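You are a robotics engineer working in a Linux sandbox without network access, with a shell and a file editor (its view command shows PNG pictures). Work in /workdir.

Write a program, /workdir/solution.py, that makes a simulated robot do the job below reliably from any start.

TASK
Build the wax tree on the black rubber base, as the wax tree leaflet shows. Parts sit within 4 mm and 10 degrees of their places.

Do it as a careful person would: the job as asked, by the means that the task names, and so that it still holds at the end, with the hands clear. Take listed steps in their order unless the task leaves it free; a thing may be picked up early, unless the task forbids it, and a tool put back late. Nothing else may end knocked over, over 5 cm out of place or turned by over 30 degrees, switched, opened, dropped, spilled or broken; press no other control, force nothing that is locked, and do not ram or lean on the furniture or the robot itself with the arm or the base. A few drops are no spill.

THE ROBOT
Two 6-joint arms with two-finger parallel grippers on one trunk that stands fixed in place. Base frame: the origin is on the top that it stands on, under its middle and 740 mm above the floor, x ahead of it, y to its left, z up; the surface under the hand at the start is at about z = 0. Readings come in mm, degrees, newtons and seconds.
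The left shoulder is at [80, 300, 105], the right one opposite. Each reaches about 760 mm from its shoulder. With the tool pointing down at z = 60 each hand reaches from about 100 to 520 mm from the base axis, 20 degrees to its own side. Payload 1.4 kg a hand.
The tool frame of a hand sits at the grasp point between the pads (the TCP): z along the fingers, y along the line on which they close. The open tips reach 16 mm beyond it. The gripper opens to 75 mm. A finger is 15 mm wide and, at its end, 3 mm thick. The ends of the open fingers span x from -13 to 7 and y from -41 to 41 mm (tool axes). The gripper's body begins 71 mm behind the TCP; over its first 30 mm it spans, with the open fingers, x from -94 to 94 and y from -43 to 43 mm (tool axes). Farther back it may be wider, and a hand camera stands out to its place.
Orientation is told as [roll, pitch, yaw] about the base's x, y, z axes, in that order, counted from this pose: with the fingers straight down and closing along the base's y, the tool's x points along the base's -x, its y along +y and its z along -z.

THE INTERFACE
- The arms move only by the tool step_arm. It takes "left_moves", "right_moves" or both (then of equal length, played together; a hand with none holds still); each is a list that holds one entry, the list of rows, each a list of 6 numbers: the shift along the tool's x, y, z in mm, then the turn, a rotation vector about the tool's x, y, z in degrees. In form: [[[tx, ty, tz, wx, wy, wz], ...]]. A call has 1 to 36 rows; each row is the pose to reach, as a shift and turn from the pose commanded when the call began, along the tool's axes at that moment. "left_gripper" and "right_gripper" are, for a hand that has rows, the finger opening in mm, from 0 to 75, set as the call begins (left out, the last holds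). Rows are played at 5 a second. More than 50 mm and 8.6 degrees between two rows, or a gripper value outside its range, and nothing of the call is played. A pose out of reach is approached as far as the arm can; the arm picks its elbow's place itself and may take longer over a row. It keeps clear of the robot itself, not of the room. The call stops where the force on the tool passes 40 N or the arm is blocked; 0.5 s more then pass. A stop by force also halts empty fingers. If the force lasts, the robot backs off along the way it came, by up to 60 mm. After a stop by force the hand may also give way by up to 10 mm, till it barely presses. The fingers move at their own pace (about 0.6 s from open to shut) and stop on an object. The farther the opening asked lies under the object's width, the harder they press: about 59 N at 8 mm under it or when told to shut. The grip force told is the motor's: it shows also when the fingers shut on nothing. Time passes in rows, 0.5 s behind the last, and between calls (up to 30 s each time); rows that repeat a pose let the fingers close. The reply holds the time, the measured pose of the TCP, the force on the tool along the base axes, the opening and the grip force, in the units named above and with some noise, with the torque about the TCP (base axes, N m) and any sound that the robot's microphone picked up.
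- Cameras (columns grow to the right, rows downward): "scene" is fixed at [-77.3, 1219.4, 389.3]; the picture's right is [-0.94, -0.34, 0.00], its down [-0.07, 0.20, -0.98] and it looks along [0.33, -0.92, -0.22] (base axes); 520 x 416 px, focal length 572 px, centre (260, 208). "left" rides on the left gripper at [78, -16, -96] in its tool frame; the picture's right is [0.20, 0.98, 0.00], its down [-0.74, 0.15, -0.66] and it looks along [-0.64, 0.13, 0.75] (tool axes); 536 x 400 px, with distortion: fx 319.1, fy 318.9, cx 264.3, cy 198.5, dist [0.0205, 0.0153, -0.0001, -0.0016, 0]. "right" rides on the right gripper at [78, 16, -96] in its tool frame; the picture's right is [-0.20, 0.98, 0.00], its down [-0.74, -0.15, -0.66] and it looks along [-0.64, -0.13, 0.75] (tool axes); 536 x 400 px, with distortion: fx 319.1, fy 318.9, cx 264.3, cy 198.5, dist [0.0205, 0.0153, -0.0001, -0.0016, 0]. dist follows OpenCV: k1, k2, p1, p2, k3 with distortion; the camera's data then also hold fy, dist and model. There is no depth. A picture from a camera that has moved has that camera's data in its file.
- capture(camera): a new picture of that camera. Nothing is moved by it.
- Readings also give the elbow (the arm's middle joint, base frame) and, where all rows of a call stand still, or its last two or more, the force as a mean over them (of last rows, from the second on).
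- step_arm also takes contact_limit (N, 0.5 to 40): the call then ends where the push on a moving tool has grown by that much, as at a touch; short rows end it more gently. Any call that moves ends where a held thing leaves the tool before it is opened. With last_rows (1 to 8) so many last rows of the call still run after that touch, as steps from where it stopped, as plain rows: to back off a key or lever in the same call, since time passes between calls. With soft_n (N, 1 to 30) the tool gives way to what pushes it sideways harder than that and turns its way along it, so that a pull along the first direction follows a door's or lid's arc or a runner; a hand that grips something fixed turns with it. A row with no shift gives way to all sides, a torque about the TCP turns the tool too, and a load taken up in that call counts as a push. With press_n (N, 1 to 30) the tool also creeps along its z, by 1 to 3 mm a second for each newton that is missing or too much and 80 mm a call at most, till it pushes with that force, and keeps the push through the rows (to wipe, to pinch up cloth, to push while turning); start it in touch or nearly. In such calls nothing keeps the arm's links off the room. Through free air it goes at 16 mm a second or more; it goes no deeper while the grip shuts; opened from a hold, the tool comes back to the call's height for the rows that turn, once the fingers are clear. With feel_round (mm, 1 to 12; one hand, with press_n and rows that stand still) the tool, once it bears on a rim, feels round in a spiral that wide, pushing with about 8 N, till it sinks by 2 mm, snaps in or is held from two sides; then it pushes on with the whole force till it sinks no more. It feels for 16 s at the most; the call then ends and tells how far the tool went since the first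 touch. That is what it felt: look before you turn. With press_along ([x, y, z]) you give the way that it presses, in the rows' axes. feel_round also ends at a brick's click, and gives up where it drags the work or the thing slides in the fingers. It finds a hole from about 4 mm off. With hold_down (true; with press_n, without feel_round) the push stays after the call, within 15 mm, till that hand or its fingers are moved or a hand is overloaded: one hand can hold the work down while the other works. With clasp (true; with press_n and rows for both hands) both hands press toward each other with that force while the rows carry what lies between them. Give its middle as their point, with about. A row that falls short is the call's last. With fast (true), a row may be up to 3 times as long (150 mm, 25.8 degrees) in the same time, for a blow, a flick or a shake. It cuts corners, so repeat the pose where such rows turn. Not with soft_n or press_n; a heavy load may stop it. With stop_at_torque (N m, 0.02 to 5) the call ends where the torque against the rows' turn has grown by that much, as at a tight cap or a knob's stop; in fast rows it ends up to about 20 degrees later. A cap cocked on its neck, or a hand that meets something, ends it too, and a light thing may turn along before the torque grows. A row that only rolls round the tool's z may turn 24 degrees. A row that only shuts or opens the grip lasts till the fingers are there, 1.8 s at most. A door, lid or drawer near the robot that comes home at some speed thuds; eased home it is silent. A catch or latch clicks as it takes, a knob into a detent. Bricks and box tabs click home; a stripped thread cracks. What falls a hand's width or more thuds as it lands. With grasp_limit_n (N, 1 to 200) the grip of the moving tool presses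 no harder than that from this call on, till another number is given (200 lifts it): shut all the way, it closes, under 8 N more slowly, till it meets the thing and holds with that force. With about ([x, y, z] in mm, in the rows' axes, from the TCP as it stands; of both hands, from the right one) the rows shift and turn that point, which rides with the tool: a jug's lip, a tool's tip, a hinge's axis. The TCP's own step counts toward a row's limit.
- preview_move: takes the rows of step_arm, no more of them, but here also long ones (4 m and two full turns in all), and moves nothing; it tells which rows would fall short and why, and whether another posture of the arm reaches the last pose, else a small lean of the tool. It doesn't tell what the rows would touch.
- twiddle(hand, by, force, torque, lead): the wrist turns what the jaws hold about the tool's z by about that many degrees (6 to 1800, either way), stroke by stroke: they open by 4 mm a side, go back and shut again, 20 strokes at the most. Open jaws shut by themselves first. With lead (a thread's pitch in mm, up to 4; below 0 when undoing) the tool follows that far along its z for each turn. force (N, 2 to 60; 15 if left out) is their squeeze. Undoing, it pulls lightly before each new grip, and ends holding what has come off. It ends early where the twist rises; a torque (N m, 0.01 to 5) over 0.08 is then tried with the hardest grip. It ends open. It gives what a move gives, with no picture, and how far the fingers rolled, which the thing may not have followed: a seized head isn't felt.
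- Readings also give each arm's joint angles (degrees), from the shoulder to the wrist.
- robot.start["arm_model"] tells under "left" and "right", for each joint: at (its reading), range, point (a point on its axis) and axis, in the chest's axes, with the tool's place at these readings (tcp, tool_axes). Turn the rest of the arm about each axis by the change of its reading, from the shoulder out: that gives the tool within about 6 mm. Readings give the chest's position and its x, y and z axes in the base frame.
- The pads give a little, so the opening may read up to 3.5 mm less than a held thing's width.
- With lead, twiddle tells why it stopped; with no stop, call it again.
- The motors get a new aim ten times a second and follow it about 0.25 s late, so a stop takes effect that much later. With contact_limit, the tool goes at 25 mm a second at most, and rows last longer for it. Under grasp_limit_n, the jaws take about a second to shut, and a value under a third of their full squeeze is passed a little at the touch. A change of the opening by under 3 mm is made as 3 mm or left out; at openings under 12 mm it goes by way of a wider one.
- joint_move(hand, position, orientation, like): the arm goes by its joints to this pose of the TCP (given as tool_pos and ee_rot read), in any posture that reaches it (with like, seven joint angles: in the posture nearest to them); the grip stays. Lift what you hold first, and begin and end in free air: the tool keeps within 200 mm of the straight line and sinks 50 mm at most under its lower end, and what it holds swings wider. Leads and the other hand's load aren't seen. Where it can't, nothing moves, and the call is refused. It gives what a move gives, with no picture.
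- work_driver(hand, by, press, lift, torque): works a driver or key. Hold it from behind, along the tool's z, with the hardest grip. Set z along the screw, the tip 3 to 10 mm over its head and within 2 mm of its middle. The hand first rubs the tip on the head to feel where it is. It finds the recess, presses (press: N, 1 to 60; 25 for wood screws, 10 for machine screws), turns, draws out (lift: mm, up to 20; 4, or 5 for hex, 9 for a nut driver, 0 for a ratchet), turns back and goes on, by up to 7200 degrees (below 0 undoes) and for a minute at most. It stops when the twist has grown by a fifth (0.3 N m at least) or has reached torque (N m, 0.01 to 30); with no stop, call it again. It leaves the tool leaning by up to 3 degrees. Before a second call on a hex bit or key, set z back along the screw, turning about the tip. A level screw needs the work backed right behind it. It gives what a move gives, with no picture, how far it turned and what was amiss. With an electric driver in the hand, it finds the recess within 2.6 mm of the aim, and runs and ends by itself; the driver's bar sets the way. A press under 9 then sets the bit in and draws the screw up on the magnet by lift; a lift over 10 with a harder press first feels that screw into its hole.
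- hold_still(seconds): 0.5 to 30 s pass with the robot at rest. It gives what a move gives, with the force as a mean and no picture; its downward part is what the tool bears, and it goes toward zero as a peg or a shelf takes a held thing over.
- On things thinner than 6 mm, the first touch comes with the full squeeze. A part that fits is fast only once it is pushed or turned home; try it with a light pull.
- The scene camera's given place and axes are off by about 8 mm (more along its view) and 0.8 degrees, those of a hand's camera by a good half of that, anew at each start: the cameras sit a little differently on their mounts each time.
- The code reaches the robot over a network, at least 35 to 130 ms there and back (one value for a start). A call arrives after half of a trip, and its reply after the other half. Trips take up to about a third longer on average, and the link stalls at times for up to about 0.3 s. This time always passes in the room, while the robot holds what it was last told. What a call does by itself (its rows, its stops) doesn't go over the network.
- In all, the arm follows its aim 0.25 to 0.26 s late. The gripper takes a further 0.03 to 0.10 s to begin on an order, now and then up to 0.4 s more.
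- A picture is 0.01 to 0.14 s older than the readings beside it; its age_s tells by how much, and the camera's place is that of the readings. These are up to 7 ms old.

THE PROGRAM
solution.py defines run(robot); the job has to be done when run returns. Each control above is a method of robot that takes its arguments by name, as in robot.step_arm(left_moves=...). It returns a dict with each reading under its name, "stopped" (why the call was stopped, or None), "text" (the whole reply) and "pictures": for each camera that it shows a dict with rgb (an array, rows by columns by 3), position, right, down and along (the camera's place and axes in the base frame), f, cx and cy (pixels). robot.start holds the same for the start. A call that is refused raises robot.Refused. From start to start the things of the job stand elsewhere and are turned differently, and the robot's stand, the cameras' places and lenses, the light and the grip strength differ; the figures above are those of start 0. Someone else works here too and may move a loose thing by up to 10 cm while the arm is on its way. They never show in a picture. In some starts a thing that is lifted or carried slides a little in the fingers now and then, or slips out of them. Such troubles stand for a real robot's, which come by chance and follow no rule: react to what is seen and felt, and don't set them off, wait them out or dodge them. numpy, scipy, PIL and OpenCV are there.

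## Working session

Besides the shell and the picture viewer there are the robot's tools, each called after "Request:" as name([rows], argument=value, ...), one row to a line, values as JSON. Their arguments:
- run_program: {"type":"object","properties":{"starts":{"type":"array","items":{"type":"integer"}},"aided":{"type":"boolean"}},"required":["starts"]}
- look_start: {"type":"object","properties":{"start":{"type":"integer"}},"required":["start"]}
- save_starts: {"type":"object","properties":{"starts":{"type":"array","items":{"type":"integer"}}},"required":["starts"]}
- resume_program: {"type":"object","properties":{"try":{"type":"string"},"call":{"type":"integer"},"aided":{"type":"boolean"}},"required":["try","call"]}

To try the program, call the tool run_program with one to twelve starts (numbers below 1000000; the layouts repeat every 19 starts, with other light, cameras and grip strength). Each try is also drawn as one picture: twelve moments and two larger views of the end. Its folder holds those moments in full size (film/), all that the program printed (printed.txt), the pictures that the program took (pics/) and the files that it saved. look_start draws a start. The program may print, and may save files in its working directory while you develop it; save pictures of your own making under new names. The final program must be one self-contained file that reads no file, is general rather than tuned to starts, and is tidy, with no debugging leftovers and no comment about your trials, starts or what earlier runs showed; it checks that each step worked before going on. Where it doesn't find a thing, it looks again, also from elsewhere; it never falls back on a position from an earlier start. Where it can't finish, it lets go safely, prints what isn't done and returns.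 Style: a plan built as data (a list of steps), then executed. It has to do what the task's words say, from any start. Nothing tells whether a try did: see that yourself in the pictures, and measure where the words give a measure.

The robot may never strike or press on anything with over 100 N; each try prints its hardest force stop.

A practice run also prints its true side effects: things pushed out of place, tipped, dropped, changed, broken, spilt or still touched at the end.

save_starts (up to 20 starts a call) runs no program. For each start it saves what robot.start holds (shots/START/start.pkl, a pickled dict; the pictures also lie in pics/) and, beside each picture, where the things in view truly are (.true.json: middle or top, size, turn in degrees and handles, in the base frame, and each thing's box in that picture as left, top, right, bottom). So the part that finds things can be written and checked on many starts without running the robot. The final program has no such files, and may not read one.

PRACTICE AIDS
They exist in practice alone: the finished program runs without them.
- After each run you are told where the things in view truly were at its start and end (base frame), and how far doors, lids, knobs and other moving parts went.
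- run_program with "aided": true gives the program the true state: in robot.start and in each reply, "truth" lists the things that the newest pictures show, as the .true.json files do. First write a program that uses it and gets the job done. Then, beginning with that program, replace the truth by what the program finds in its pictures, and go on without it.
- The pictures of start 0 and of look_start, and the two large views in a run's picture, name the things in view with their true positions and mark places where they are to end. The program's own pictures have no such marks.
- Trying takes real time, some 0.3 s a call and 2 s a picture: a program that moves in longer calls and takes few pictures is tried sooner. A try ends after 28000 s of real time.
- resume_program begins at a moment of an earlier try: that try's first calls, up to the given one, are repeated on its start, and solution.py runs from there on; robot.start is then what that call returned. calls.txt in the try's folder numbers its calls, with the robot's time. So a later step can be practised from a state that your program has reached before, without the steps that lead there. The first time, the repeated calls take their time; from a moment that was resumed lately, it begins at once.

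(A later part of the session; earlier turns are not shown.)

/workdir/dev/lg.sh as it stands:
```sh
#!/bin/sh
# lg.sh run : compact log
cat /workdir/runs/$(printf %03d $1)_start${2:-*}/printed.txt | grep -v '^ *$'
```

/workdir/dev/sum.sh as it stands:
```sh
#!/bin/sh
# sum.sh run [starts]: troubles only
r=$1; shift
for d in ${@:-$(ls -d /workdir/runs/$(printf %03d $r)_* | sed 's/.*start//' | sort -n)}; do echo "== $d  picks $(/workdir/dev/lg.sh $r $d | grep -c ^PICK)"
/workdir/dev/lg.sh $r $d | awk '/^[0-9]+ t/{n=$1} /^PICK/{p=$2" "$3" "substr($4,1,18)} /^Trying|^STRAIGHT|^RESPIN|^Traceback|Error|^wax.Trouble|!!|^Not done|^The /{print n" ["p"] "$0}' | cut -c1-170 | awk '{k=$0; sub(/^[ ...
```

Request:
run_program(starts=[82,72,81,85,90,91,92,93,94,95,96,97], aided=true)

```text
start 82: the program ran to its end; ended at 1367 s after 1092 calls; force stops 0; side effects: none; picture: runs/047_start82/film.png
truly, at the start (base frame, mm): rubber sprue base middle [356.0, 237.0, 13.0], turned -124.0 degrees; wax sprue button middle [228.0, 587.0, 21.0], turned -30.0 degrees; wax runner wheel middle [128.0, 481.0, 29.0], turned 130.0 degrees; wax ring pattern middle [170.0, 29.0, 24.0], turned -80.0 degrees; wax ring pattern middle [216.0, 37.0, 24.0], turned -80.0 degrees; wax ring pattern middle [261.0, 45.0, 24.0], turned -80.0 degrees; wax ring pattern middle [306.0, 53.0, 24.0], turned -80.0 degrees; wax ring pattern middle [352.0, 61.0, 24.0], turned -80.0 degrees; wax crescent pattern middle [162.0, 79.0, 20.0], turned -80.0 degrees; wax crescent pattern middle [207.0, 87.0, 20.0], turned -80.0 degrees; wax crescent pattern middle [253.0, 94.0, 20.0], turned -80.0 degrees; wax crescent pattern middle [298.0, 102.0, 20.0], turned -80.0 degrees; wax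 crescent pattern middle [343.0, 110.0, 20.0], turned -80.0 degrees; wax runner wheel middle [476.0, 535.0, 29.0], turned -129.0 degrees; wax drop pattern middle [319.0, 378.0, 24.0], turned -93.0 degrees; wax drop pattern middle [365.0, 375.0, 24.0], turned -93.0 degrees
truly, at the end (base frame, mm): rubber sprue base middle [356.0, 237.0, 13.0], turned -124.0 degrees; wax runner wheel middle [359.0, 237.0, 66.0], turned 98.0 degrees; wax ring pattern middle [371.0, 211.0, 60.0], turned 30.0 degrees; wax ring pattern middle [329.0, 253.0, 60.0], turned 62.0 degrees; wax ring pattern middle [334.0, 215.0, 60.0], turned -43.0 degrees; wax runner wheel middle [357.0, 240.0, 112.0], turned 169.0 degrees; wax crescent pattern middle [334.0, 215.0, 102.0], turned -47.0 degrees; wax crescent pattern middle [361.0, 267.0, 102.0], turned -12.0 degrees; wax crescent pattern middle [387.0, 241.0, 102.0], turned -83.0 degrees; wax crescent pattern middle [369.0, 209.0, 102.0], turned 24.0 degrees; wax crescent pattern middle [329.0, 252.0, 102.0], turned 65.0 degrees; wax runner wheel middle [357.0, 239.0, 158.0], turned 169.0 degrees; wax drop pattern middle [330.0, 252.0, 151.0], turned -119.0 degrees; wax drop pattern middle [387.0, 240.0, 151.0], turned 94.0 degrees; wax drop pattern middle [334.0, 215.0, 151.0], turned -48.0 degrees; wax drop pattern middle [361.0, 267.0, 151.0], turned -12.0 degrees

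start 72: the program ran to its end; ended at 1083 s after 946 calls; force stops 0; side effects: none; picture: runs/047_start72/film.png
truly, at the start (base frame, mm): rubber sprue base middle [361.0, -64.0, 13.0], turned 62.0 degrees; wax sprue button middle [180.0, -46.0, 21.0], turned -107.0 degrees; wax runner wheel middle [169.0, 235.0, 29.0], turned -19.0 degrees; wax ring pattern middle [185.0, -277.0, 24.0], turned -79.0 degrees; wax ring pattern middle [230.0, -269.0, 24.0], turned -79.0 degrees; wax ring pattern middle [276.0, -260.0, 24.0], turned -79.0 degrees; wax ring pattern middle [321.0, -252.0, 24.0], turned -79.0 degrees; wax ring pattern middle [366.0, -243.0, 24.0], turned -79.0 degrees; wax runner wheel middle [362.0, 285.0, 29.0], turned -110.0 degrees; wax crescent pattern middle [176.0, -228.0, 20.0], turned -79.0 degrees; wax crescent pattern middle [221.0, -219.0, 20.0], turned -79.0 degrees; wax crescent pattern middle [266.0, -211.0, 20.0], turned -79.0 degrees; wax crescent pattern middle [312.0, -203.0, 20.0], turned -79.0 degrees; wax crescent pattern middle [357.0, -194.0, 20.0], turned -79.0 degrees; wax runner wheel middle [521.0, 291.0, 29.0], turned -105.0 degrees; wax drop pattern middle [176.0, 68.0, 24.0], turned -86.0 degrees
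truly, at the end (base frame, mm): rubber sprue base middle [361.0, -64.0, 13.0], turned 62.0 degrees; wax sprue button middle [361.0, -64.0, 28.0], turned 177.0 degrees; wax runner wheel middle [358.0, -65.0, 158.0], turned -63.0 degrees; wax ring pattern middle [364.0, -93.0, 60.0], turned -177.0 degrees; wax ring pattern middle [341.0, -42.0, 60.0], turned -145.0 degrees; wax ring pattern middle [392.0, -68.0, 60.0], turned 75.0 degrees; wax ring pattern middle [333.0, -77.0, 60.0], turned 114.0 degrees; wax runner wheel middle [362.0, -62.0, 66.0], turned 151.0 degrees; wax crescent pattern middle [365.0, -96.0, 102.0], turned -178.0 degrees; wax crescent pattern middle [341.0, -41.0, 102.0], turned -139.0 degrees; wax crescent pattern middle [376.0, -38.0, 102.0], turned 151.0 degrees; wax crescent pattern middle [392.0, -70.0, 102.0], turned -104.0 degrees; wax crescent pattern middle [332.0, -76.0, 102.0], turned -65.0 degrees; wax runner wheel middle [359.0, -62.0, 112.0], turned -139.0 degrees; wax drop pattern middle [391.0, -71.0, 151.0], turned -98.0 degrees; wax drop pattern middle [341.0, -43.0, 151.0], turned -136.0 degrees

start 81: the program ran to its end; ended at 1269 s after 1097 calls; force stops 0; side effects: none; picture: runs/047_start81/film.png
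truly, at the start (base frame, mm): rubber sprue base middle [339.0, -26.0, 13.0], turned 97.0 degrees; wax sprue button middle [128.0, -169.0, 21.0], turned 70.0 degrees; wax runner wheel middle [152.0, 191.0, 29.0], turned 18.0 degrees; wax ring pattern middle [257.0, -242.0, 24.0], turned -90.0 degrees; wax ring pattern middle [303.0, -242.0, 24.0], turned -90.0 degrees; wax ring pattern middle [349.0, -242.0, 24.0], turned -90.0 degrees; wax ring pattern middle [395.0, -242.0, 24.0], turned -90.0 degrees; wax ring pattern middle [441.0, -243.0, 24.0], turned -90.0 degrees; wax runner wheel middle [285.0, 278.0, 29.0], turned -67.0 degrees; wax crescent pattern middle [258.0, -192.0, 20.0], turned -90.0 degrees; wax crescent pattern middle [304.0, -192.0, 20.0], turned -90.0 degrees; wax crescent pattern middle [350.0, -192.0, 20.0], turned -90.0 degrees; wax crescent pattern middle [396.0, -192.0, 20.0], turned -90.0 degrees; wax crescent pattern middle [442.0, -193.0, 20.0], turned -90.0 degrees; wax runner wheel middle [489.0, 296.0, 29.0], turned -104.0 degrees; wax drop pattern middle [249.0, 126.0, 24.0], turned -89.0 degrees
truly, at the end (base frame, mm): rubber sprue base middle [339.0, -26.0, 13.0], turned 97.0 degrees; wax runner wheel middle [342.0, -25.0, 158.0], turned 110.0 degrees; wax ring pattern middle [320.0, -51.0, 60.0], turned -28.0 degrees; wax ring pattern middle [334.0, 4.0, 60.0], turned -171.0 degrees; wax ring pattern middle [308.0, -18.0, 60.0], turned -108.0 degrees; wax runner wheel middle [337.0, -28.0, 66.0], turned -32.0 degrees; wax crescent pattern middle [336.0, 5.0, 102.0], turned -179.0 degrees; wax crescent pattern middle [367.0, -14.0, 102.0], turned -66.0 degrees; wax crescent pattern middle [321.0, -51.0, 102.0], turned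 -30.0 degrees; wax crescent pattern middle [359.0, -49.0, 102.0], turned -136.0 degrees; wax crescent pattern middle [309.0, -17.0, 102.0], turned -88.0 degrees; wax runner wheel middle [338.0, -23.0, 112.0], turned -177.0 degrees; wax drop pattern middle [357.0, -51.0, 151.0], turned -142.0 degrees; wax drop pattern middle [367.0, -17.0, 151.0], turned -72.0 degrees; wax drop pattern middle [321.0, -52.0, 151.0], turned -33.0 degrees; wax drop pattern middle [337.0, 5.0, 151.0], turned 3.0 degrees

start 85: the program ran to its end; ended at 1333 s after 1055 calls; force stops 0; side effects: none; picture: runs/047_start85/film.png
truly, at the start (base frame, mm): rubber sprue base middle [349.0, 256.0, 13.0], turned 74.0 degrees; wax sprue button middle [271.0, 239.0, 9.0], turned -104.0 degrees; wax runner wheel middle [137.0, 475.0, 29.0], turned 146.0 degrees; wax ring pattern middle [271.0, 60.0, 24.0], turned -90.0 degrees; wax ring pattern middle [317.0, 60.0, 24.0], turned -90.0 degrees; wax ring pattern middle [363.0, 61.0, 24.0], turned -90.0 degrees; wax ring pattern middle [409.0, 61.0, 24.0], turned -90.0 degrees; wax ring pattern middle [455.0, 61.0, 24.0], turned -90.0 degrees; wax crescent pattern middle [271.0, 110.0, 20.0], turned -90.0 degrees; wax crescent pattern middle [317.0, 110.0, 20.0], turned -90.0 degrees; wax crescent pattern middle [363.0, 111.0, 20.0], turned -90.0 degrees; wax crescent pattern middle [409.0, 111.0, 20.0], turned -90.0 degrees; wax crescent pattern middle [455.0, 111.0, 20.0], turned -90.0 degrees; wax runner wheel middle [413.0, 585.0, 29.0], turned 151.0 degrees; wax drop pattern middle [248.0, 388.0, 24.0], turned -83.0 degrees; wax drop pattern middle [294.0, 393.0, 24.0], turned -83.0 degrees
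truly, at the end (base frame, mm): rubber sprue base middle [349.0, 256.0, 13.0], turned 74.0 degrees; wax sprue button middle [349.0, 256.0, 28.0], turned -35.0 degrees; wax runner wheel middle [348.0, 253.0, 112.0], turned -12.0 degrees; wax ring pattern middle [376.0, 241.0, 60.0], turned 64.0 degrees; wax ring pattern middle [343.0, 226.0, 60.0], turned -12.0 degrees; wax ring pattern middle [336.0, 285.0, 60.0], turned 24.0 degrees; wax ring pattern middle [318.0, 255.0, 60.0], turned -88.0 degrees; wax runner wheel middle [346.0, 256.0, 66.0], turned -84.0 degrees; wax crescent pattern middle [376.0, 241.0, 102.0], turned 63.0 degrees; wax crescent pattern middle [318.0, 253.0, 102.0], turned -84.0 degrees; wax crescent pattern middle [341.0, 225.0, 102.0], turned -7.0 degrees; wax runner wheel middle [351.0, 258.0, 158.0], turned 132.0 degrees; wax drop pattern middle [318.0, 253.0, 151.0], turned 97.0 degrees; wax drop pattern middle [341.0, 226.0, 151.0], turned -10.0 degrees; wax drop pattern middle [371.0, 277.0, 151.0], turned -53.0 degrees; wax drop pattern middle [336.0, 284.0, 151.0], turned 25.0 degrees

start 90: the program ran to its end; ended at 1065 s after 948 calls; force stops 0; side effects: none; picture: runs/047_start90/film.png
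truly, at the start (base frame, mm): rubber sprue base middle [392.0, 84.0, 13.0], turned 64.0 degrees; wax sprue button middle [443.0, 400.0, 21.0], turned 79.0 degrees; wax runner wheel middle [219.0, 320.0, 29.0], turned -69.0 degrees; wax ring pattern middle [222.0, -123.0, 24.0], turned -84.0 degrees; wax ring pattern middle [268.0, -118.0, 24.0], turned -84.0 degrees; wax ring pattern middle [314.0, -113.0, 24.0], turned -84.0 degrees; wax ring pattern middle [360.0, -109.0, 24.0], turned -84.0 degrees; wax ring pattern middle [405.0, -104.0, 24.0], turned -84.0 degrees; wax runner wheel middle [345.0, 308.0, 29.0], turned 171.0 degrees; wax crescent pattern middle [217.0, -73.0, 20.0], turned -84.0 degrees; wax crescent pattern middle [263.0, -68.0, 20.0], turned -84.0 degrees; wax crescent pattern middle [309.0, -64.0, 20.0], turned -84.0 degrees; wax crescent pattern middle [354.0, -59.0, 20.0], turned -84.0 degrees; wax crescent pattern middle [400.0, -54.0, 20.0], turned -84.0 degrees; wax runner wheel middle [511.0, 370.0, 29.0], turned 71.0 degrees; wax drop pattern middle [304.0, 200.0, 24.0], turned -90.0 degrees
truly, at the end (base frame, mm): rubber sprue base middle [392.0, 84.0, 13.0], turned 64.0 degrees; wax runner wheel middle [392.0, 82.0, 112.0], turned 7.0 degrees; wax ring pattern middle [423.0, 81.0, 60.0], turned -100.0 degrees; wax ring pattern middle [407.0, 113.0, 60.0], turned -23.0 degrees; wax ring pattern middle [365.0, 71.0, 60.0], turned -60.0 degrees; wax ring pattern middle [369.0, 106.0, 60.0], turned -134.0 degrees; wax ring pattern middle [398.0, 54.0, 60.0], turned -168.0 degrees; wax runner wheel middle [394.0, 84.0, 66.0], turned 81.0 degrees; wax crescent pattern middle [363.0, 71.0, 102.0], turned -66.0 degrees; wax crescent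 pattern middle [370.0, 107.0, 102.0], turned -135.0 degrees; wax crescent pattern middle [396.0, 54.0, 102.0], turned -174.0 degrees; wax runner wheel middle [392.0, 82.0, 158.0], turned 8.0 degrees; wax drop pattern middle [370.0, 107.0, 151.0], turned -135.0 degrees; wax drop pattern middle [422.0, 80.0, 151.0], turned -101.0 degrees; wax drop pattern middle [395.0, 54.0, 151.0], turned 8.0 degrees; wax drop pattern middle [406.0, 112.0, 151.0], turned -28.0 degrees

start 91: the program ran to its end; ended at 1061 s after 944 calls; force stops 0; side effects: none; picture: runs/047_start91/film.png
truly, at the start (base frame, mm): rubber sprue base middle [361.0, -64.0, 13.0], turned 62.0 degrees; wax sprue button middle [180.0, -46.0, 21.0], turned -107.0 degrees; wax ring pattern middle [185.0, -277.0, 24.0], turned -79.0 degrees; wax ring pattern middle [230.0, -269.0, 24.0], turned -79.0 degrees; wax ring pattern middle [276.0, -260.0, 24.0], turned -79.0 degrees; wax ring pattern middle [321.0, -252.0, 24.0], turned -79.0 degrees; wax ring pattern middle [366.0, -243.0, 24.0], turned -79.0 degrees; wax runner wheel middle [362.0, 285.0, 29.0], turned -110.0 degrees; wax crescent pattern middle [176.0, -228.0, 20.0], turned -79.0 degrees; wax crescent pattern middle [221.0, -219.0, 20.0], turned -79.0 degrees; wax crescent pattern middle [266.0, -211.0, 20.0], turned -79.0 degrees; wax crescent pattern middle [312.0, -203.0, 20.0], turned -79.0 degrees; wax crescent pattern middle [357.0, -194.0, 20.0], turned -79.0 degrees; wax runner wheel middle [521.0, 291.0, 29.0], turned -105.0 degrees; wax drop pattern middle [176.0, 68.0, 24.0], turned -86.0 degrees; wax drop pattern middle [222.0, 70.0, 24.0], turned -86.0 degrees
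truly, at the end (base frame, mm): rubber sprue base middle [361.0, -64.0, 13.0], turned 62.0 degrees; wax sprue button middle [361.0, -64.0, 28.0], turned 175.0 degrees; wax runner wheel middle [358.0, -61.0, 158.0], turned -138.0 degrees; wax ring pattern middle [366.0, -94.0, 60.0], turned -176.0 degrees; wax ring pattern middle [391.0, -70.0, 60.0], turned 78.0 degrees; wax ring pattern middle [332.0, -77.0, 60.0], turned 114.0 degrees; wax runner wheel middle [362.0, -61.0, 66.0], turned 151.0 degrees; wax crescent pattern middle [364.0, -94.0, 102.0], turned -173.0 degrees; wax crescent pattern middle [339.0, -41.0, 102.0], turned -137.0 degrees; wax crescent pattern middle [376.0, -36.0, 102.0], turned 147.0 degrees; wax crescent pattern middle [391.0, -70.0, 102.0], turned -102.0 degrees; wax crescent pattern middle [332.0, -76.0, 102.0], turned -65.0 degrees; wax runner wheel middle [358.0, -61.0, 112.0], turned -138.0 degrees; wax drop pattern middle [391.0, -70.0, 151.0], turned -101.0 degrees; wax drop pattern middle [340.0, -39.0, 151.0], turned -136.0 degrees; wax drop pattern middle [364.0, -94.0, 151.0], turned -172.0 degrees

start 92: the program ran to its end; ended at 1279 s after 1044 calls; force stops 0; side effects: none; picture: runs/047_start92/film.png
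truly, at the start (base frame, mm): rubber sprue base middle [337.0, 183.0, 13.0], turned -86.0 degrees; wax sprue button middle [427.0, 229.0, 21.0], turned 10.0 degrees; wax runner wheel middle [276.0, 382.0, 29.0], turned 13.0 degrees; wax ring pattern middle [252.0, 19.0, 24.0], turned -91.0 degrees; wax ring pattern middle [298.0, 18.0, 24.0], turned -91.0 degrees; wax ring pattern middle [344.0, 17.0, 24.0], turned -91.0 degrees; wax ring pattern middle [390.0, 17.0, 24.0], turned -91.0 degrees; wax ring pattern middle [436.0, 16.0, 24.0], turned -91.0 degrees; wax runner wheel middle [97.0, 451.0, 29.0], turned -125.0 degrees; wax crescent pattern middle [253.0, 69.0, 20.0], turned -91.0 degrees; wax crescent pattern middle [299.0, 68.0, 20.0], turned -91.0 degrees; wax crescent pattern middle [345.0, 67.0, 20.0], turned -91.0 degrees; wax crescent pattern middle [391.0, 67.0, 20.0], turned -91.0 degrees; wax crescent pattern middle [437.0, 66.0, 20.0], turned -91.0 degrees; wax runner wheel middle [438.0, 407.0, 29.0], turned -117.0 degrees; wax drop pattern middle [258.0, 300.0, 24.0], turned -90.0 degrees
truly, at the end (base frame, mm): rubber sprue base middle [337.0, 183.0, 13.0], turned -86.0 degrees; wax sprue button middle [337.0, 183.0, 28.0], turned -54.0 degrees; wax runner wheel middle [338.0, 180.0, 66.0], turned 15.0 degrees; wax ring pattern middle [368.0, 182.0, 60.0], turned -95.0 degrees; wax ring pattern middle [347.0, 214.0, 60.0], turned -25.0 degrees; wax ring pattern middle [314.0, 201.0, 60.0], turned 55.0 degrees; wax ring pattern middle [310.0, 168.0, 60.0], turned -52.0 degrees; wax runner wheel middle [335.0, 185.0, 158.0], turned -128.0 degrees; wax crescent pattern middle [368.0, 181.0, 102.0], turned 89.0 degrees; wax crescent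 pattern middle [314.0, 203.0, 102.0], turned -131.0 degrees; wax crescent pattern middle [311.0, 167.0, 102.0], turned -58.0 degrees; wax crescent pattern middle [349.0, 212.0, 102.0], turned -23.0 degrees; wax runner wheel middle [335.0, 185.0, 112.0], turned -130.0 degrees; wax drop pattern middle [315.0, 202.0, 151.0], turned 51.0 degrees; wax drop pattern middle [367.0, 180.0, 151.0], turned -96.0 degrees; wax drop pattern middle [347.0, 153.0, 151.0], turned 16.0 degrees

start 93: the program ran to its end; ended at 1189 s after 1017 calls; force stops 0; side effects: none; picture: runs/047_start93/film.png
truly, at the start (base frame, mm): rubber sprue base middle [339.0, -37.0, 13.0], turned -96.0 degrees; wax sprue button middle [147.0, -43.0, 21.0], turned -138.0 degrees; wax runner wheel middle [251.0, 301.0, 29.0], turned -81.0 degrees; wax ring pattern middle [268.0, -273.0, 24.0], turned -92.0 degrees; wax ring pattern middle [314.0, -274.0, 24.0], turned -92.0 degrees; wax ring pattern middle [360.0, -276.0, 24.0], turned -92.0 degrees; wax ring pattern middle [406.0, -277.0, 24.0], turned -92.0 degrees; wax ring pattern middle [452.0, -279.0, 24.0], turned -92.0 degrees; wax runner wheel middle [452.0, -37.0, 29.0], turned -175.0 degrees; wax crescent pattern middle [270.0, -223.0, 20.0], turned -92.0 degrees; wax crescent pattern middle [316.0, -224.0, 20.0], turned -92.0 degrees; wax crescent pattern middle [362.0, -226.0, 20.0], turned -92.0 degrees; wax crescent pattern middle [408.0, -227.0, 20.0], turned -92.0 degrees; wax crescent pattern middle [454.0, -229.0, 20.0], turned -92.0 degrees; wax runner wheel middle [444.0, 302.0, 29.0], turned -14.0 degrees; wax drop pattern middle [255.0, 94.0, 24.0], turned -75.0 degrees
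truly, at the end (base frame, mm): rubber sprue base middle [339.0, -37.0, 13.0], turned -96.0 degrees; wax runner wheel middle [337.0, -39.0, 66.0], turned -37.0 degrees; wax ring pattern middle [357.0, -62.0, 60.0], turned -144.0 degrees; wax ring pattern middle [310.0, -26.0, 60.0], turned -108.0 degrees; wax runner wheel middle [339.0, -33.0, 158.0], turned -180.0 degrees; wax crescent pattern middle [368.0, -27.0, 102.0], turned -73.0 degrees; wax crescent pattern middle [357.0, -61.0, 102.0], turned -144.0 degrees; wax crescent pattern middle [309.0, -27.0, 102.0], turned -108.0 degrees; wax runner wheel middle [337.0, -39.0, 112.0], turned -36.0 degrees; wax drop pattern middle [357.0, -61.0, 151.0], turned -145.0 degrees; wax drop pattern middle [310.0, -25.0, 151.0], turned -109.0 degrees; wax drop pattern middle [321.0, -63.0, 151.0], turned -39.0 degrees; wax drop pattern middle [368.0, -26.0, 151.0], turned -73.0 degrees; wax drop pattern middle [338.0, -5.0, 151.0], turned -2.0 degrees; wax star pattern middle [338.0, -36.0, 199.0], turned -75.0 degrees; pronged bar middle [350.0, -374.0, 9.0], turned 0.0 degrees

start 94: the program ran to its end; ended at 1165 s after 1020 calls; force stops 0; side effects: none; picture: runs/047_start94/film.png
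truly, at the start (base frame, mm): rubber sprue base middle [381.0, -15.0, 13.0], turned 25.0 degrees; wax sprue button middle [220.0, -135.0, 21.0], turned -86.0 degrees; wax ring pattern middle [280.0, -227.0, 24.0], turned -84.0 degrees; wax ring pattern middle [326.0, -222.0, 24.0], turned -84.0 degrees; wax ring pattern middle [372.0, -217.0, 24.0], turned -84.0 degrees; wax ring pattern middle [418.0, -212.0, 24.0], turned -84.0 degrees; wax ring pattern middle [463.0, -207.0, 24.0], turned -84.0 degrees; wax runner wheel middle [382.0, 280.0, 29.0], turned -87.0 degrees; wax crescent pattern middle [275.0, -177.0, 20.0], turned -84.0 degrees; wax crescent pattern middle [321.0, -172.0, 20.0], turned -84.0 degrees; wax crescent pattern middle [366.0, -167.0, 20.0], turned -84.0 degrees; wax crescent pattern middle [412.0, -162.0, 20.0], turned -84.0 degrees; wax crescent pattern middle [458.0, -157.0, 20.0], turned -84.0 degrees; wax runner wheel middle [550.0, 281.0, 29.0], turned 168.0 degrees; wax drop pattern middle [283.0, 117.0, 24.0], turned -86.0 degrees; wax drop pattern middle [329.0, 119.0, 24.0], turned -86.0 degrees
truly, at the end (base frame, mm): rubber sprue base middle [381.0, -15.0, 13.0], turned 25.0 degrees; wax sprue button middle [381.0, -15.0, 28.0], turned -5.0 degrees; wax runner wheel middle [381.0, -12.0, 112.0], turned 175.0 degrees; wax ring pattern middle [412.0, -10.0, 60.0], turned -73.0 degrees; wax ring pattern middle [362.0, -39.0, 60.0], turned 140.0 degrees; wax ring pattern middle [396.0, -42.0, 60.0], turned -147.0 degrees; wax runner wheel middle [381.0, -12.0, 66.0], turned 175.0 degrees; wax crescent pattern middle [411.0, -9.0, 102.0], turned -77.0 degrees; wax crescent pattern middle [396.0, -42.0, 102.0], turned -146.0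 degrees; wax runner wheel middle [383.0, -15.0, 158.0], turned 104.0 degrees; wax drop pattern middle [410.0, -8.0, 151.0], turned -76.0 degrees; wax drop pattern middle [397.0, -42.0, 151.0], turned -146.0 degrees; wax drop pattern middle [361.0, -39.0, 151.0], turned -41.0 degrees; wax drop pattern middle [384.0, 14.0, 151.0], turned -7.0 degrees; wax star pattern middle [380.0, -15.0, 199.0], turned 137.0 degrees; pronged bar middle [350.0, -374.0, 9.0], turned 0.0 degrees

start 95: the program ran to its end; ended at 1035 s after 949 calls; force stops 0; side effects: none; picture: runs/047_start95/film.png
truly, at the start (base frame, mm): rubber sprue base middle [385.0, 41.0, 13.0], turned 142.0 degrees; wax sprue button middle [147.0, 178.0, 21.0], turned -57.0 degrees; wax runner wheel middle [281.0, 267.0, 29.0], turned -57.0 degrees; wax ring pattern middle [292.0, -172.0, 24.0], turned -96.0 degrees; wax ring pattern middle [338.0, -177.0, 24.0], turned -96.0 degrees; wax ring pattern middle [384.0, -181.0, 24.0], turned -96.0 degrees; wax ring pattern middle [430.0, -186.0, 24.0], turned -96.0 degrees; wax ring pattern middle [475.0, -190.0, 24.0], turned -96.0 degrees; wax runner wheel middle [416.0, 433.0, 29.0], turned -86.0 degrees; wax crescent pattern middle [343.0, -127.0, 20.0], turned -96.0 degrees; wax crescent pattern middle [389.0, -132.0, 20.0], turned -96.0 degrees; wax crescent pattern middle [435.0, -136.0, 20.0], turned -96.0 degrees; wax crescent pattern middle [480.0, -141.0, 20.0], turned -96.0 degrees; wax runner wheel middle [419.0, 335.0, 29.0], turned -81.0 degrees; wax drop pattern middle [244.0, 166.0, 24.0], turned -87.0 degrees; wax drop pattern middle [290.0, 169.0, 24.0], turned -87.0 degrees
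truly, at the end (base frame, mm): rubber sprue base middle [385.0, 41.0, 13.0], turned 142.0 degrees; wax runner wheel middle [387.0, 39.0, 66.0], turned 43.0 degrees; wax ring pattern middle [370.0, 15.0, 60.0], turned 148.0 degrees; wax ring pattern middle [406.0, 19.0, 60.0], turned -134.0 degrees; wax ring pattern middle [354.0, 48.0, 60.0], turned -102.0 degrees; wax runner wheel middle [384.0, 44.0, 158.0], turned -171.0 degrees; wax crescent pattern middle [369.0, 15.0, 102.0], turned 151.0 degrees; wax crescent pattern middle [381.0, 72.0, 102.0], turned -174.0 degrees; wax crescent pattern middle [405.0, 18.0, 102.0], turned -137.0 degrees; wax crescent pattern middle [355.0, 48.0, 102.0], turned -98.0 degrees; wax runner wheel middle [382.0, 42.0, 112.0], turned -102.0 degrees; wax drop pattern middle [407.0, 20.0, 151.0], turned -134.0 degrees; wax drop pattern middle [411.0, 54.0, 151.0], turned -65.0 degrees; wax drop pattern middle [370.0, 14.0, 151.0], turned -26.0 degrees; wax star pattern middle [384.0, 42.0, 199.0], turned 152.0 degrees; pronged bar middle [350.0, -330.0, 9.0], turned 0.0 degrees

start 96: the program ran to its end; ended at 1100 s after 959 calls; force stops 0; side effects: none; picture: runs/047_start96/film.png
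truly, at the start (base frame, mm): rubber sprue base middle [365.0, 10.0, 13.0], turned -90.0 degrees; wax sprue button middle [408.0, 95.0, 21.0], turned 163.0 degrees; wax runner wheel middle [198.0, 305.0, 29.0], turned -34.0 degrees; wax ring pattern middle [182.0, -194.0, 24.0], turned -82.0 degrees; wax ring pattern middle [228.0, -188.0, 24.0], turned -82.0 degrees; wax ring pattern middle [273.0, -182.0, 24.0], turned -82.0 degrees; wax ring pattern middle [319.0, -176.0, 24.0], turned -82.0 degrees; wax ring pattern middle [364.0, -170.0, 24.0], turned -82.0 degrees; wax runner wheel middle [154.0, 172.0, 29.0], turned -49.0 degrees; wax crescent pattern middle [175.0, -145.0, 20.0], turned -82.0 degrees; wax crescent pattern middle [221.0, -138.0, 20.0], turned -82.0 degrees; wax crescent pattern middle [267.0, -132.0, 20.0], turned -82.0 degrees; wax crescent pattern middle [312.0, -126.0, 20.0], turned -82.0 degrees; wax crescent pattern middle [358.0, -120.0, 20.0], turned -82.0 degrees; wax runner wheel middle [327.0, 329.0, 29.0], turned 153.0 degrees; wax drop pattern middle [258.0, 176.0, 24.0], turned -94.0 degrees
truly, at the end (base frame, mm): rubber sprue base middle [365.0, 10.0, 13.0], turned -90.0 degrees; wax sprue button middle [365.0, 10.0, 28.0], turned 142.0 degrees; wax runner wheel middle [363.0, 8.0, 112.0], turned -28.0 degrees; wax ring pattern middle [333.0, 15.0, 60.0], turned -104.0 degrees; wax ring pattern middle [387.0, -14.0, 60.0], turned -136.0 degrees; wax ring pattern middle [394.0, 22.0, 60.0], turned -62.0 degrees; wax ring pattern middle [362.0, 39.0, 60.0], turned -173.0 degrees; wax ring pattern middle [349.0, -15.0, 60.0], turned 148.0 degrees; wax runner wheel middle [367.0, 8.0, 158.0], turned 43.0 degrees; wax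 crescent pattern middle [392.0, 24.0, 102.0], turned -65.0 degrees; wax crescent pattern middle [351.0, -18.0, 102.0], turned 148.0 degrees; wax crescent pattern middle [361.0, 42.0, 102.0], turned -170.0 degrees; wax crescent pattern middle [386.0, -12.0, 102.0], turned -134.0 degrees; wax crescent pattern middle [335.0, 16.0, 102.0], turned -97.0 degrees; wax runner wheel middle [367.0, 8.0, 66.0], turned 43.0 degrees; wax drop pattern middle [387.0, -12.0, 151.0], turned -141.0 degrees

start 97: the program ran to its end; ended at 1349 s after 1033 calls; force stops 0; side effects: none; picture: runs/047_start97/film.png
truly, at the start (base frame, mm): rubber sprue base middle [375.0, 365.0, 13.0], turned 49.0 degrees; wax sprue button middle [103.0, 146.0, 21.0], turned 23.0 degrees; wax runner wheel middle [120.0, 492.0, 29.0], turned 6.0 degrees; wax ring pattern middle [327.0, 137.0, 24.0], turned -83.0 degrees; wax ring pattern middle [373.0, 143.0, 24.0], turned -83.0 degrees; wax ring pattern middle [419.0, 148.0, 24.0], turned -83.0 degrees; wax ring pattern middle [464.0, 153.0, 24.0], turned -83.0 degrees; wax runner wheel middle [295.0, 592.0, 29.0], turned -88.0 degrees; wax crescent pattern middle [276.0, 182.0, 20.0], turned -83.0 degrees; wax crescent pattern middle [322.0, 187.0, 20.0], turned -83.0 degrees; wax crescent pattern middle [367.0, 192.0, 20.0], turned -83.0 degrees; wax crescent pattern middle [413.0, 198.0, 20.0], turned -83.0 degrees; wax crescent pattern middle [459.0, 203.0, 20.0], turned -83.0 degrees; wax runner wheel middle [416.0, 628.0, 29.0], turned -83.0 degrees; wax drop pattern middle [283.0, 492.0, 24.0], turned -90.0 degrees; wax drop pattern middle [329.0, 492.0, 24.0], turned -90.0 degrees
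truly, at the end (base frame, mm): rubber sprue base middle [375.0, 365.0, 13.0], turned 49.0 degrees; wax sprue button middle [375.0, 365.0, 28.0], turned -178.0 degrees; wax runner wheel middle [373.0, 367.0, 66.0], turned -137.0 degrees; wax ring pattern middle [405.0, 359.0, 60.0], turned 80.0 degrees; wax ring pattern middle [390.0, 392.0, 60.0], turned -29.0 degrees; wax ring pattern middle [379.0, 334.0, 60.0], turned 7.0 degrees; wax ring pattern middle [347.0, 352.0, 60.0], turned -65.0 degrees; wax ring pattern middle [354.0, 388.0, 60.0], turned 43.0 degrees; wax runner wheel middle [373.0, 368.0, 112.0], turned -137.0 degrees; wax crescent pattern middle [405.0, 359.0, 102.0], turned 80.0 degrees; wax crescent pattern middle [389.0, 392.0, 102.0], turned -27.0 degrees; wax crescent pattern middle [347.0, 352.0, 102.0], turned 119.0 degrees; wax crescent pattern middle [354.0, 388.0, 102.0], turned 43.0 degrees; wax crescent pattern middle [379.0, 333.0, 102.0], turned 6.0 degrees; wax runner wheel middle [373.0, 368.0, 158.0], turned -137.0 degrees; wax drop pattern middle [390.0, 393.0, 151.0], turned 152.0 degrees
```

```bash
cd /workdir; sh dev/sum.sh 47 | grep -v -E 'joints allow|stops so far' | cut -c1-200; cd dev; OMP_NUM_THREADS=1 python3 judge.py 47; for s in 82 72 81 85 90 91 92 93 94 95 96 97; do grep -m1 CHECKPOINT ../runs/047_start$s/printed.txt; done | tr '\n' ' '
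```

```text
== 72  picks 20
943 [902 right star(249.5,-103.3,] The wax tree stands as the leaflet shows it.
TREE bu -0/0 | wh -1/0 | ri -7/8 -1/1 -3/7 -4/8 -1/1 | wh -1/0 | cr +2/0 -3/8 -1/7 +2/0 +0/0 | wh +3/1 | dr -2/4 +1/5 -2/6 +4/8 -2/5 | st -2/1
== 81  picks 27
539 [526 right crescent(335.1,-19]    !! 540 step_arm {'stopped': 'stopped in row 9 (right hand): the held thing left the tool; the commanded pose is now the measured one
539 [526 right crescent(335.1,-19] Trying again: stopped in row 9 (right hand): the held thing left the tool; the commanded pose is now the measured one.
563 [549 right crescent(321.4,-11]    !! 564 step_arm {'stopped': 'stopped in row 7 (right hand): the held thing left the tool; the commanded pose is now the measured one
563 [549 right crescent(321.4,-11] Trying again: stopped in row 7 (right hand): the held thing left the tool; the commanded pose is now the measured one.
717 [678 right crescent(381.5,-19] STRAIGHTEN 717 crescent [ 0.34 -0.43  0.1  16.56]
724 [717 left crescent(294.6,-19] STRAIGHTENED 724 crescent [ 0.34 -0.43  0.1  16.57]
724 [717 left crescent(294.6,-19] Trying again: the crescent is not where it should be.
729 [717 left crescent(294.6,-19] STRAIGHTEN 729 crescent [ 0.35 -0.43  0.1  16.57]
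735 [729 left crescent(294.7,-19] STRAIGHTENED 735 crescent [ 0.35 -0.43  0.1  16.58]
735 [729 left crescent(294.7,-19] Trying again: the crescent is not where it should be.
740 [729 left crescent(294.7,-19] STRAIGHTEN 740 crescent [ 0.67 -0.34  6.52 -9.85]
761 [740 left crescent(323.3,3.7] STRAIGHTENED 761 crescent [ 0.29  0.09  7.13 -0.55]
766 [761 right wheel(139.0,194.2,] Trying again: the wheel is not where it should be.
1095 [1052 right star(292.3,-312.3,] Not done: set the crescents into the second wheel.
TREE bu -0/0 | wh +3/0 | ri -1/7 -1/1 +0/7 -5/0 +5/7 | wh -1/0 | cr +17/6 +2/6 +4/7 +3/5 -1/7 | wh -2/0 | dr -1/5 +1/0 +2/7 +1/0 +0/3 | st +1/0
== 82  picks 22
313 [298 left ring(243.9,47.0,5.]    !! 314 step_arm {'stopped': 'stopped in row 9 (left hand): the held thing left the tool; the commanded pose is now the measured one',
313 [298 left ring(243.9,47.0,5.] Trying again: stopped in row 9 (left hand): the held thing left the tool; the commanded pose is now the measured one.
414 [377 left ring(152.9,31.7,4.] RESPIN 416 ring [ 0.85 -1.51 33.36]
424 [377 left ring(152.9,31.7,4.] STRAIGHTEN 424 ring [ 0.5  -0.28  6.79 28.42]
465 [424 left ring(320.1,215.6,4] STRAIGHTENED 465 ring [ 0.11 -0.91  6.56  3.63]
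1087 [1015 left star(315.2,465.4,0] The wax tree stands as the leaflet shows it.
TREE bu +0/1 | wh +3/0 | ri +3/1 +3/6 +1/0 +3/1 -1/6 | wh -3/0 | cr -1/0 -1/0 -0/0 -1/1 +4/0 | wh -2/2 | dr -0/0 -3/0 -4/4 +5/5 -0/1 | st +1/0
== 85  picks 22
988 [945 left drop(387.2,405.4,5] STRAIGHTEN 988 drop [ 1.89 -1.29  2.32  7.84]
995 [988 left drop(336.7,287.5,1] STRAIGHTENED 995 drop [ 2.05 -1.2   2.65  9.  ]
995 [988 left drop(336.7,287.5,1] Trying again: the drop is not where it should be.
1042 [1003 left star(192.8,-3.6,0.] RESPIN 1045 drop [-2.9   5.79 -0.19]
1049 [1003 left star(192.8,-3.6,0.] The wax tree stands as the leaflet shows it.
TREE bu -0/0 | wh -1/0 | ri -0/0 +4/0 -1/1 -0/0 -4/7 | wh -0/0 | cr +2/0 -1/0 +4/8 +2/0 +2/1 | wh +0/1 | dr -0/8 -1/0 -3/1 +1/0 +1/0 | st -1/1
== 90  picks 20
198 [162 right ring(357.4,-112.2,] RESPIN 201 ring [  5.04 -11.05   1.17]
945 [894 left star(188.5,-228.6,] The wax tree stands as the leaflet shows it.
TREE bu +0/0 | wh -1/0 | ri +3/7 +4/7 -1/6 +3/8 +1/0 | wh -2/0 | cr +1/9 +4/8 +1/1 -1/1 -1/0 | wh -1/0 | dr +0/0 +1/0 -1/0 -0/1 +0/0 | st -1/0
== 91  picks 21
609 [602 right wheel(161.0,239.8,] Trying again: the wheel is not where it should be.
942 [901 right star(248.9,-101.7,] The wax tree stands as the leaflet shows it.
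TREE bu +0/0 | wh -2/0 | ri +1/0 -1/0 -3/7 -1/0 -2/0 | wh -1/0 | cr +1/0 +0/0 -0/0 -3/0 +1/0 | wh -1/0 | dr +1/7 -4/6 -0/1 +0/0 +2/0 | st +1/0
== 92  picks 20
343 [301 left ring(303.8,15.1,5.] RESPIN 346 ring [ -1.92 -13.29  -9.73]
1040 [992 left star(198.9,-31.9,-] The wax tree stands as the leaflet shows it.
TREE bu -0/0 | wh +0/0 | ri -1/0 -2/0 -4/8 +3/7 +5/8 | wh -2/0 | cr +0/0 +3/0 -1/1 -1/0 +0/0 | wh +0/1 | dr -1/5 -5/8 +9/3 -1/5 -0/7 | st +3/0
== 93  picks 30
504 [499 right crescent(442.4,-35] Trying again: the crescent is not where it should be.
513 [509 right crescent(432.5,-35] Trying again: the crescent is not in sight.
   x2
531 [527 right crescent(434.7,-35] Trying again: the crescent is not where it should be.
   x7
1013 [976 left star(198.0,192.0,0] The wax tree stands as the leaflet shows it.
TREE bu -0/0 | wh +1/0 | ri +1/0 +5/8 -2/0 +1/0 +1/0 | wh +2/0 | cr -0/0 +0/0 -1/0 +1/0 -1/0 | wh +2/0 | dr -2/4 -2/1 -1/0 -2/0 -1/7 | st -0/0
== 94  picks 21
396 [385 right crescent(268.0,-17]    !! 397 step_arm {'stopped': 'stopped in row 7 (right hand): the held thing left the tool; the commanded pose is now the measured one
396 [385 right crescent(268.0,-17] Trying again: stopped in row 7 (right hand): the held thing left the tool; the commanded pose is now the measured one.
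1017 [965 left star(188.2,-191.2,] The wax tree stands as the leaflet shows it.
TREE bu +0/0 | wh -2/0 | ri +2/7 +1/8 +2/0 +5/8 +1/0 | wh -0/0 | cr -1/0 -1/0 +3/0 +1/0 +1/0 | wh +3/1 | dr -2/0 +1/0 +1/0 -2/5 -0/0 | st -0/0
== 95  picks 22
93 [90 left wheel(288.7,265.3,] Trying again: the wheel is not where it should be.
363 [353 left wheel(427.7,330.9,]    !! 364 step_arm {'stopped': 'stopped in row 8 (left hand): the held thing left the tool; the commanded pose is now the measured one',
363 [353 left wheel(427.7,330.9,] Trying again: stopped in row 8 (left hand): the held thing left the tool; the commanded pose is now the measured one.
947 [903 left star(346.6,343.6,0] The wax tree stands as the leaflet shows it.
TREE bu -0/0 | wh -1/0 | ri -0/0 -2/0 -1/0 -3/0 +3/0 | wh -1/0 | cr +1/0 +1/0 -2/1 +0/0 +4/1 | wh +2/0 | dr -1/0 +1/0 +1/0 -2/6 -1/0 | st +1/0
== 96  picks 20
956 [916 right star(364.8,-290.5,] The wax tree stands as the leaflet shows it.
TREE bu +0/0 | wh +3/0 | ri -1/7 -2/6 +2/7 +1/8 +1/6 | wh +1/0 | cr -3/8 +2/0 -1/0 +1/7 +3/7 | wh +0/0 | dr +3/7 +1/0 -1/6 +1/0 -2/8 | st +1/0
== 97  picks 20
1027 [971 left star(237.1,60.0,0.] The wax tree stands as the leaflet shows it.
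TREE bu +0/0 | wh +2/0 | ri +1/0 +1/0 +1/0 +2/0 +1/1 | wh +0/0 | cr +4/0 -2/5 +1/0 -2/9 -0/0 | wh -0/0 | dr +3/8 +3/8 +2/4 +1/0 +3/7 | st -0/0
047_start72 wh2 -2/0 | wh3 +2/0 | ri -1/0 -4/7 -4/8 -2/0 -8/7 | cr +2/0 -3/8 -1/7 +2/0 +0/0 | dr +1/7
047_start81 wh2 -1/0 | wh3 -2/0 | ri +4/8 -4/8 +0/0 +5/8 -4/0 | cr +3/7 +5/8 +3/7 -2/8 +17/7 | dr +0/4
047_start82 wh2 -1/0 | wh3 -1/0 | ri +3/0 +4/8 +1/0 +2/0 +0/7 | cr +0/0 -1/6 +0/0 -1/5 +4/0 | dr -1/0 -3/0 +0/0
047_start85 wh2 +0/0 | wh3 +0/0 | ri -4/8 +0/0 +4/0 -1/0 +0/0 | cr +0/0 +5/8 +3/0 +3/0 +3/0 | dr +1/0 +1/0
047_start90 wh2 -2/0 | wh3 -1/0 | ri +3/7 +3/7 -1/7 +4/8 +1/0 | cr -1/0 -1/0 +0/7 +4/8 +2/0 | dr +1/1
047_start91 wh2 -1/0 | wh3 -1/0 | ri -1/0 -3/7 -1/0 -2/0 +1/0 | cr +1/0 +1/0 +0/0 -3/0 +1/0 | dr +1/0
047_start92 wh2 -1/0 | wh3 +1/0 | ri +5/8 -1/0 -2/0 -4/8 +4/7 | cr +0/0 +0/0 +3/0 -1/0 -1/0 | dr -1/7
047_start93 wh2 +1/0 | wh3 +1/0 | ri +1/0 +1/0 +4/8 -2/0 +1/0 | cr +0/0 +0/0 -1/0 +1/0 +0/0 | dr -2/4 -1/1 +0/8
047_start94 wh2 +0/0 | wh3 +1/0 | ri +1/8 +2/0 +4/8 +1/0 +2/7 | cr -1/0 +3/0 +0/0 +1/0 -1/0 | dr +0/0
047_start95 wh2 -1/0 | wh3 +2/0 | ri -3/0 +3/0 +0/0 -2/0 -1/0 | cr +1/0 +1/0 -2/0 +0/0 +4/0 | dr +1/0 -2/6
047_start96 wh2 +1/0 | wh3 +0/0 | ri -3/7 +1/7 +3/8 +0/7 -3/8 | cr -4/8 +2/0 -1/0 +2/8 +3/7 | dr -4/8
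047_start97 wh2 +0/0 | wh3 +0/0 | ri +0/0 +0/0 +1/0 +0/0 +0/0 | cr +4/0 -1/7 +1/0 +2/7 +0/0 | dr +1/1 +4/8
CHECKPOINT 52 CHECKPOINT 53 CHECKPOINT 58 CHECKPOINT 43 CHECKPOINT 45 CHECKPOINT 44 CHECKPOINT 54 CHECKPOINT 47 CHECKPOINT 41 CHECKPOINT 33 CHECKPOINT 43 CHECKPOINT 60 
```

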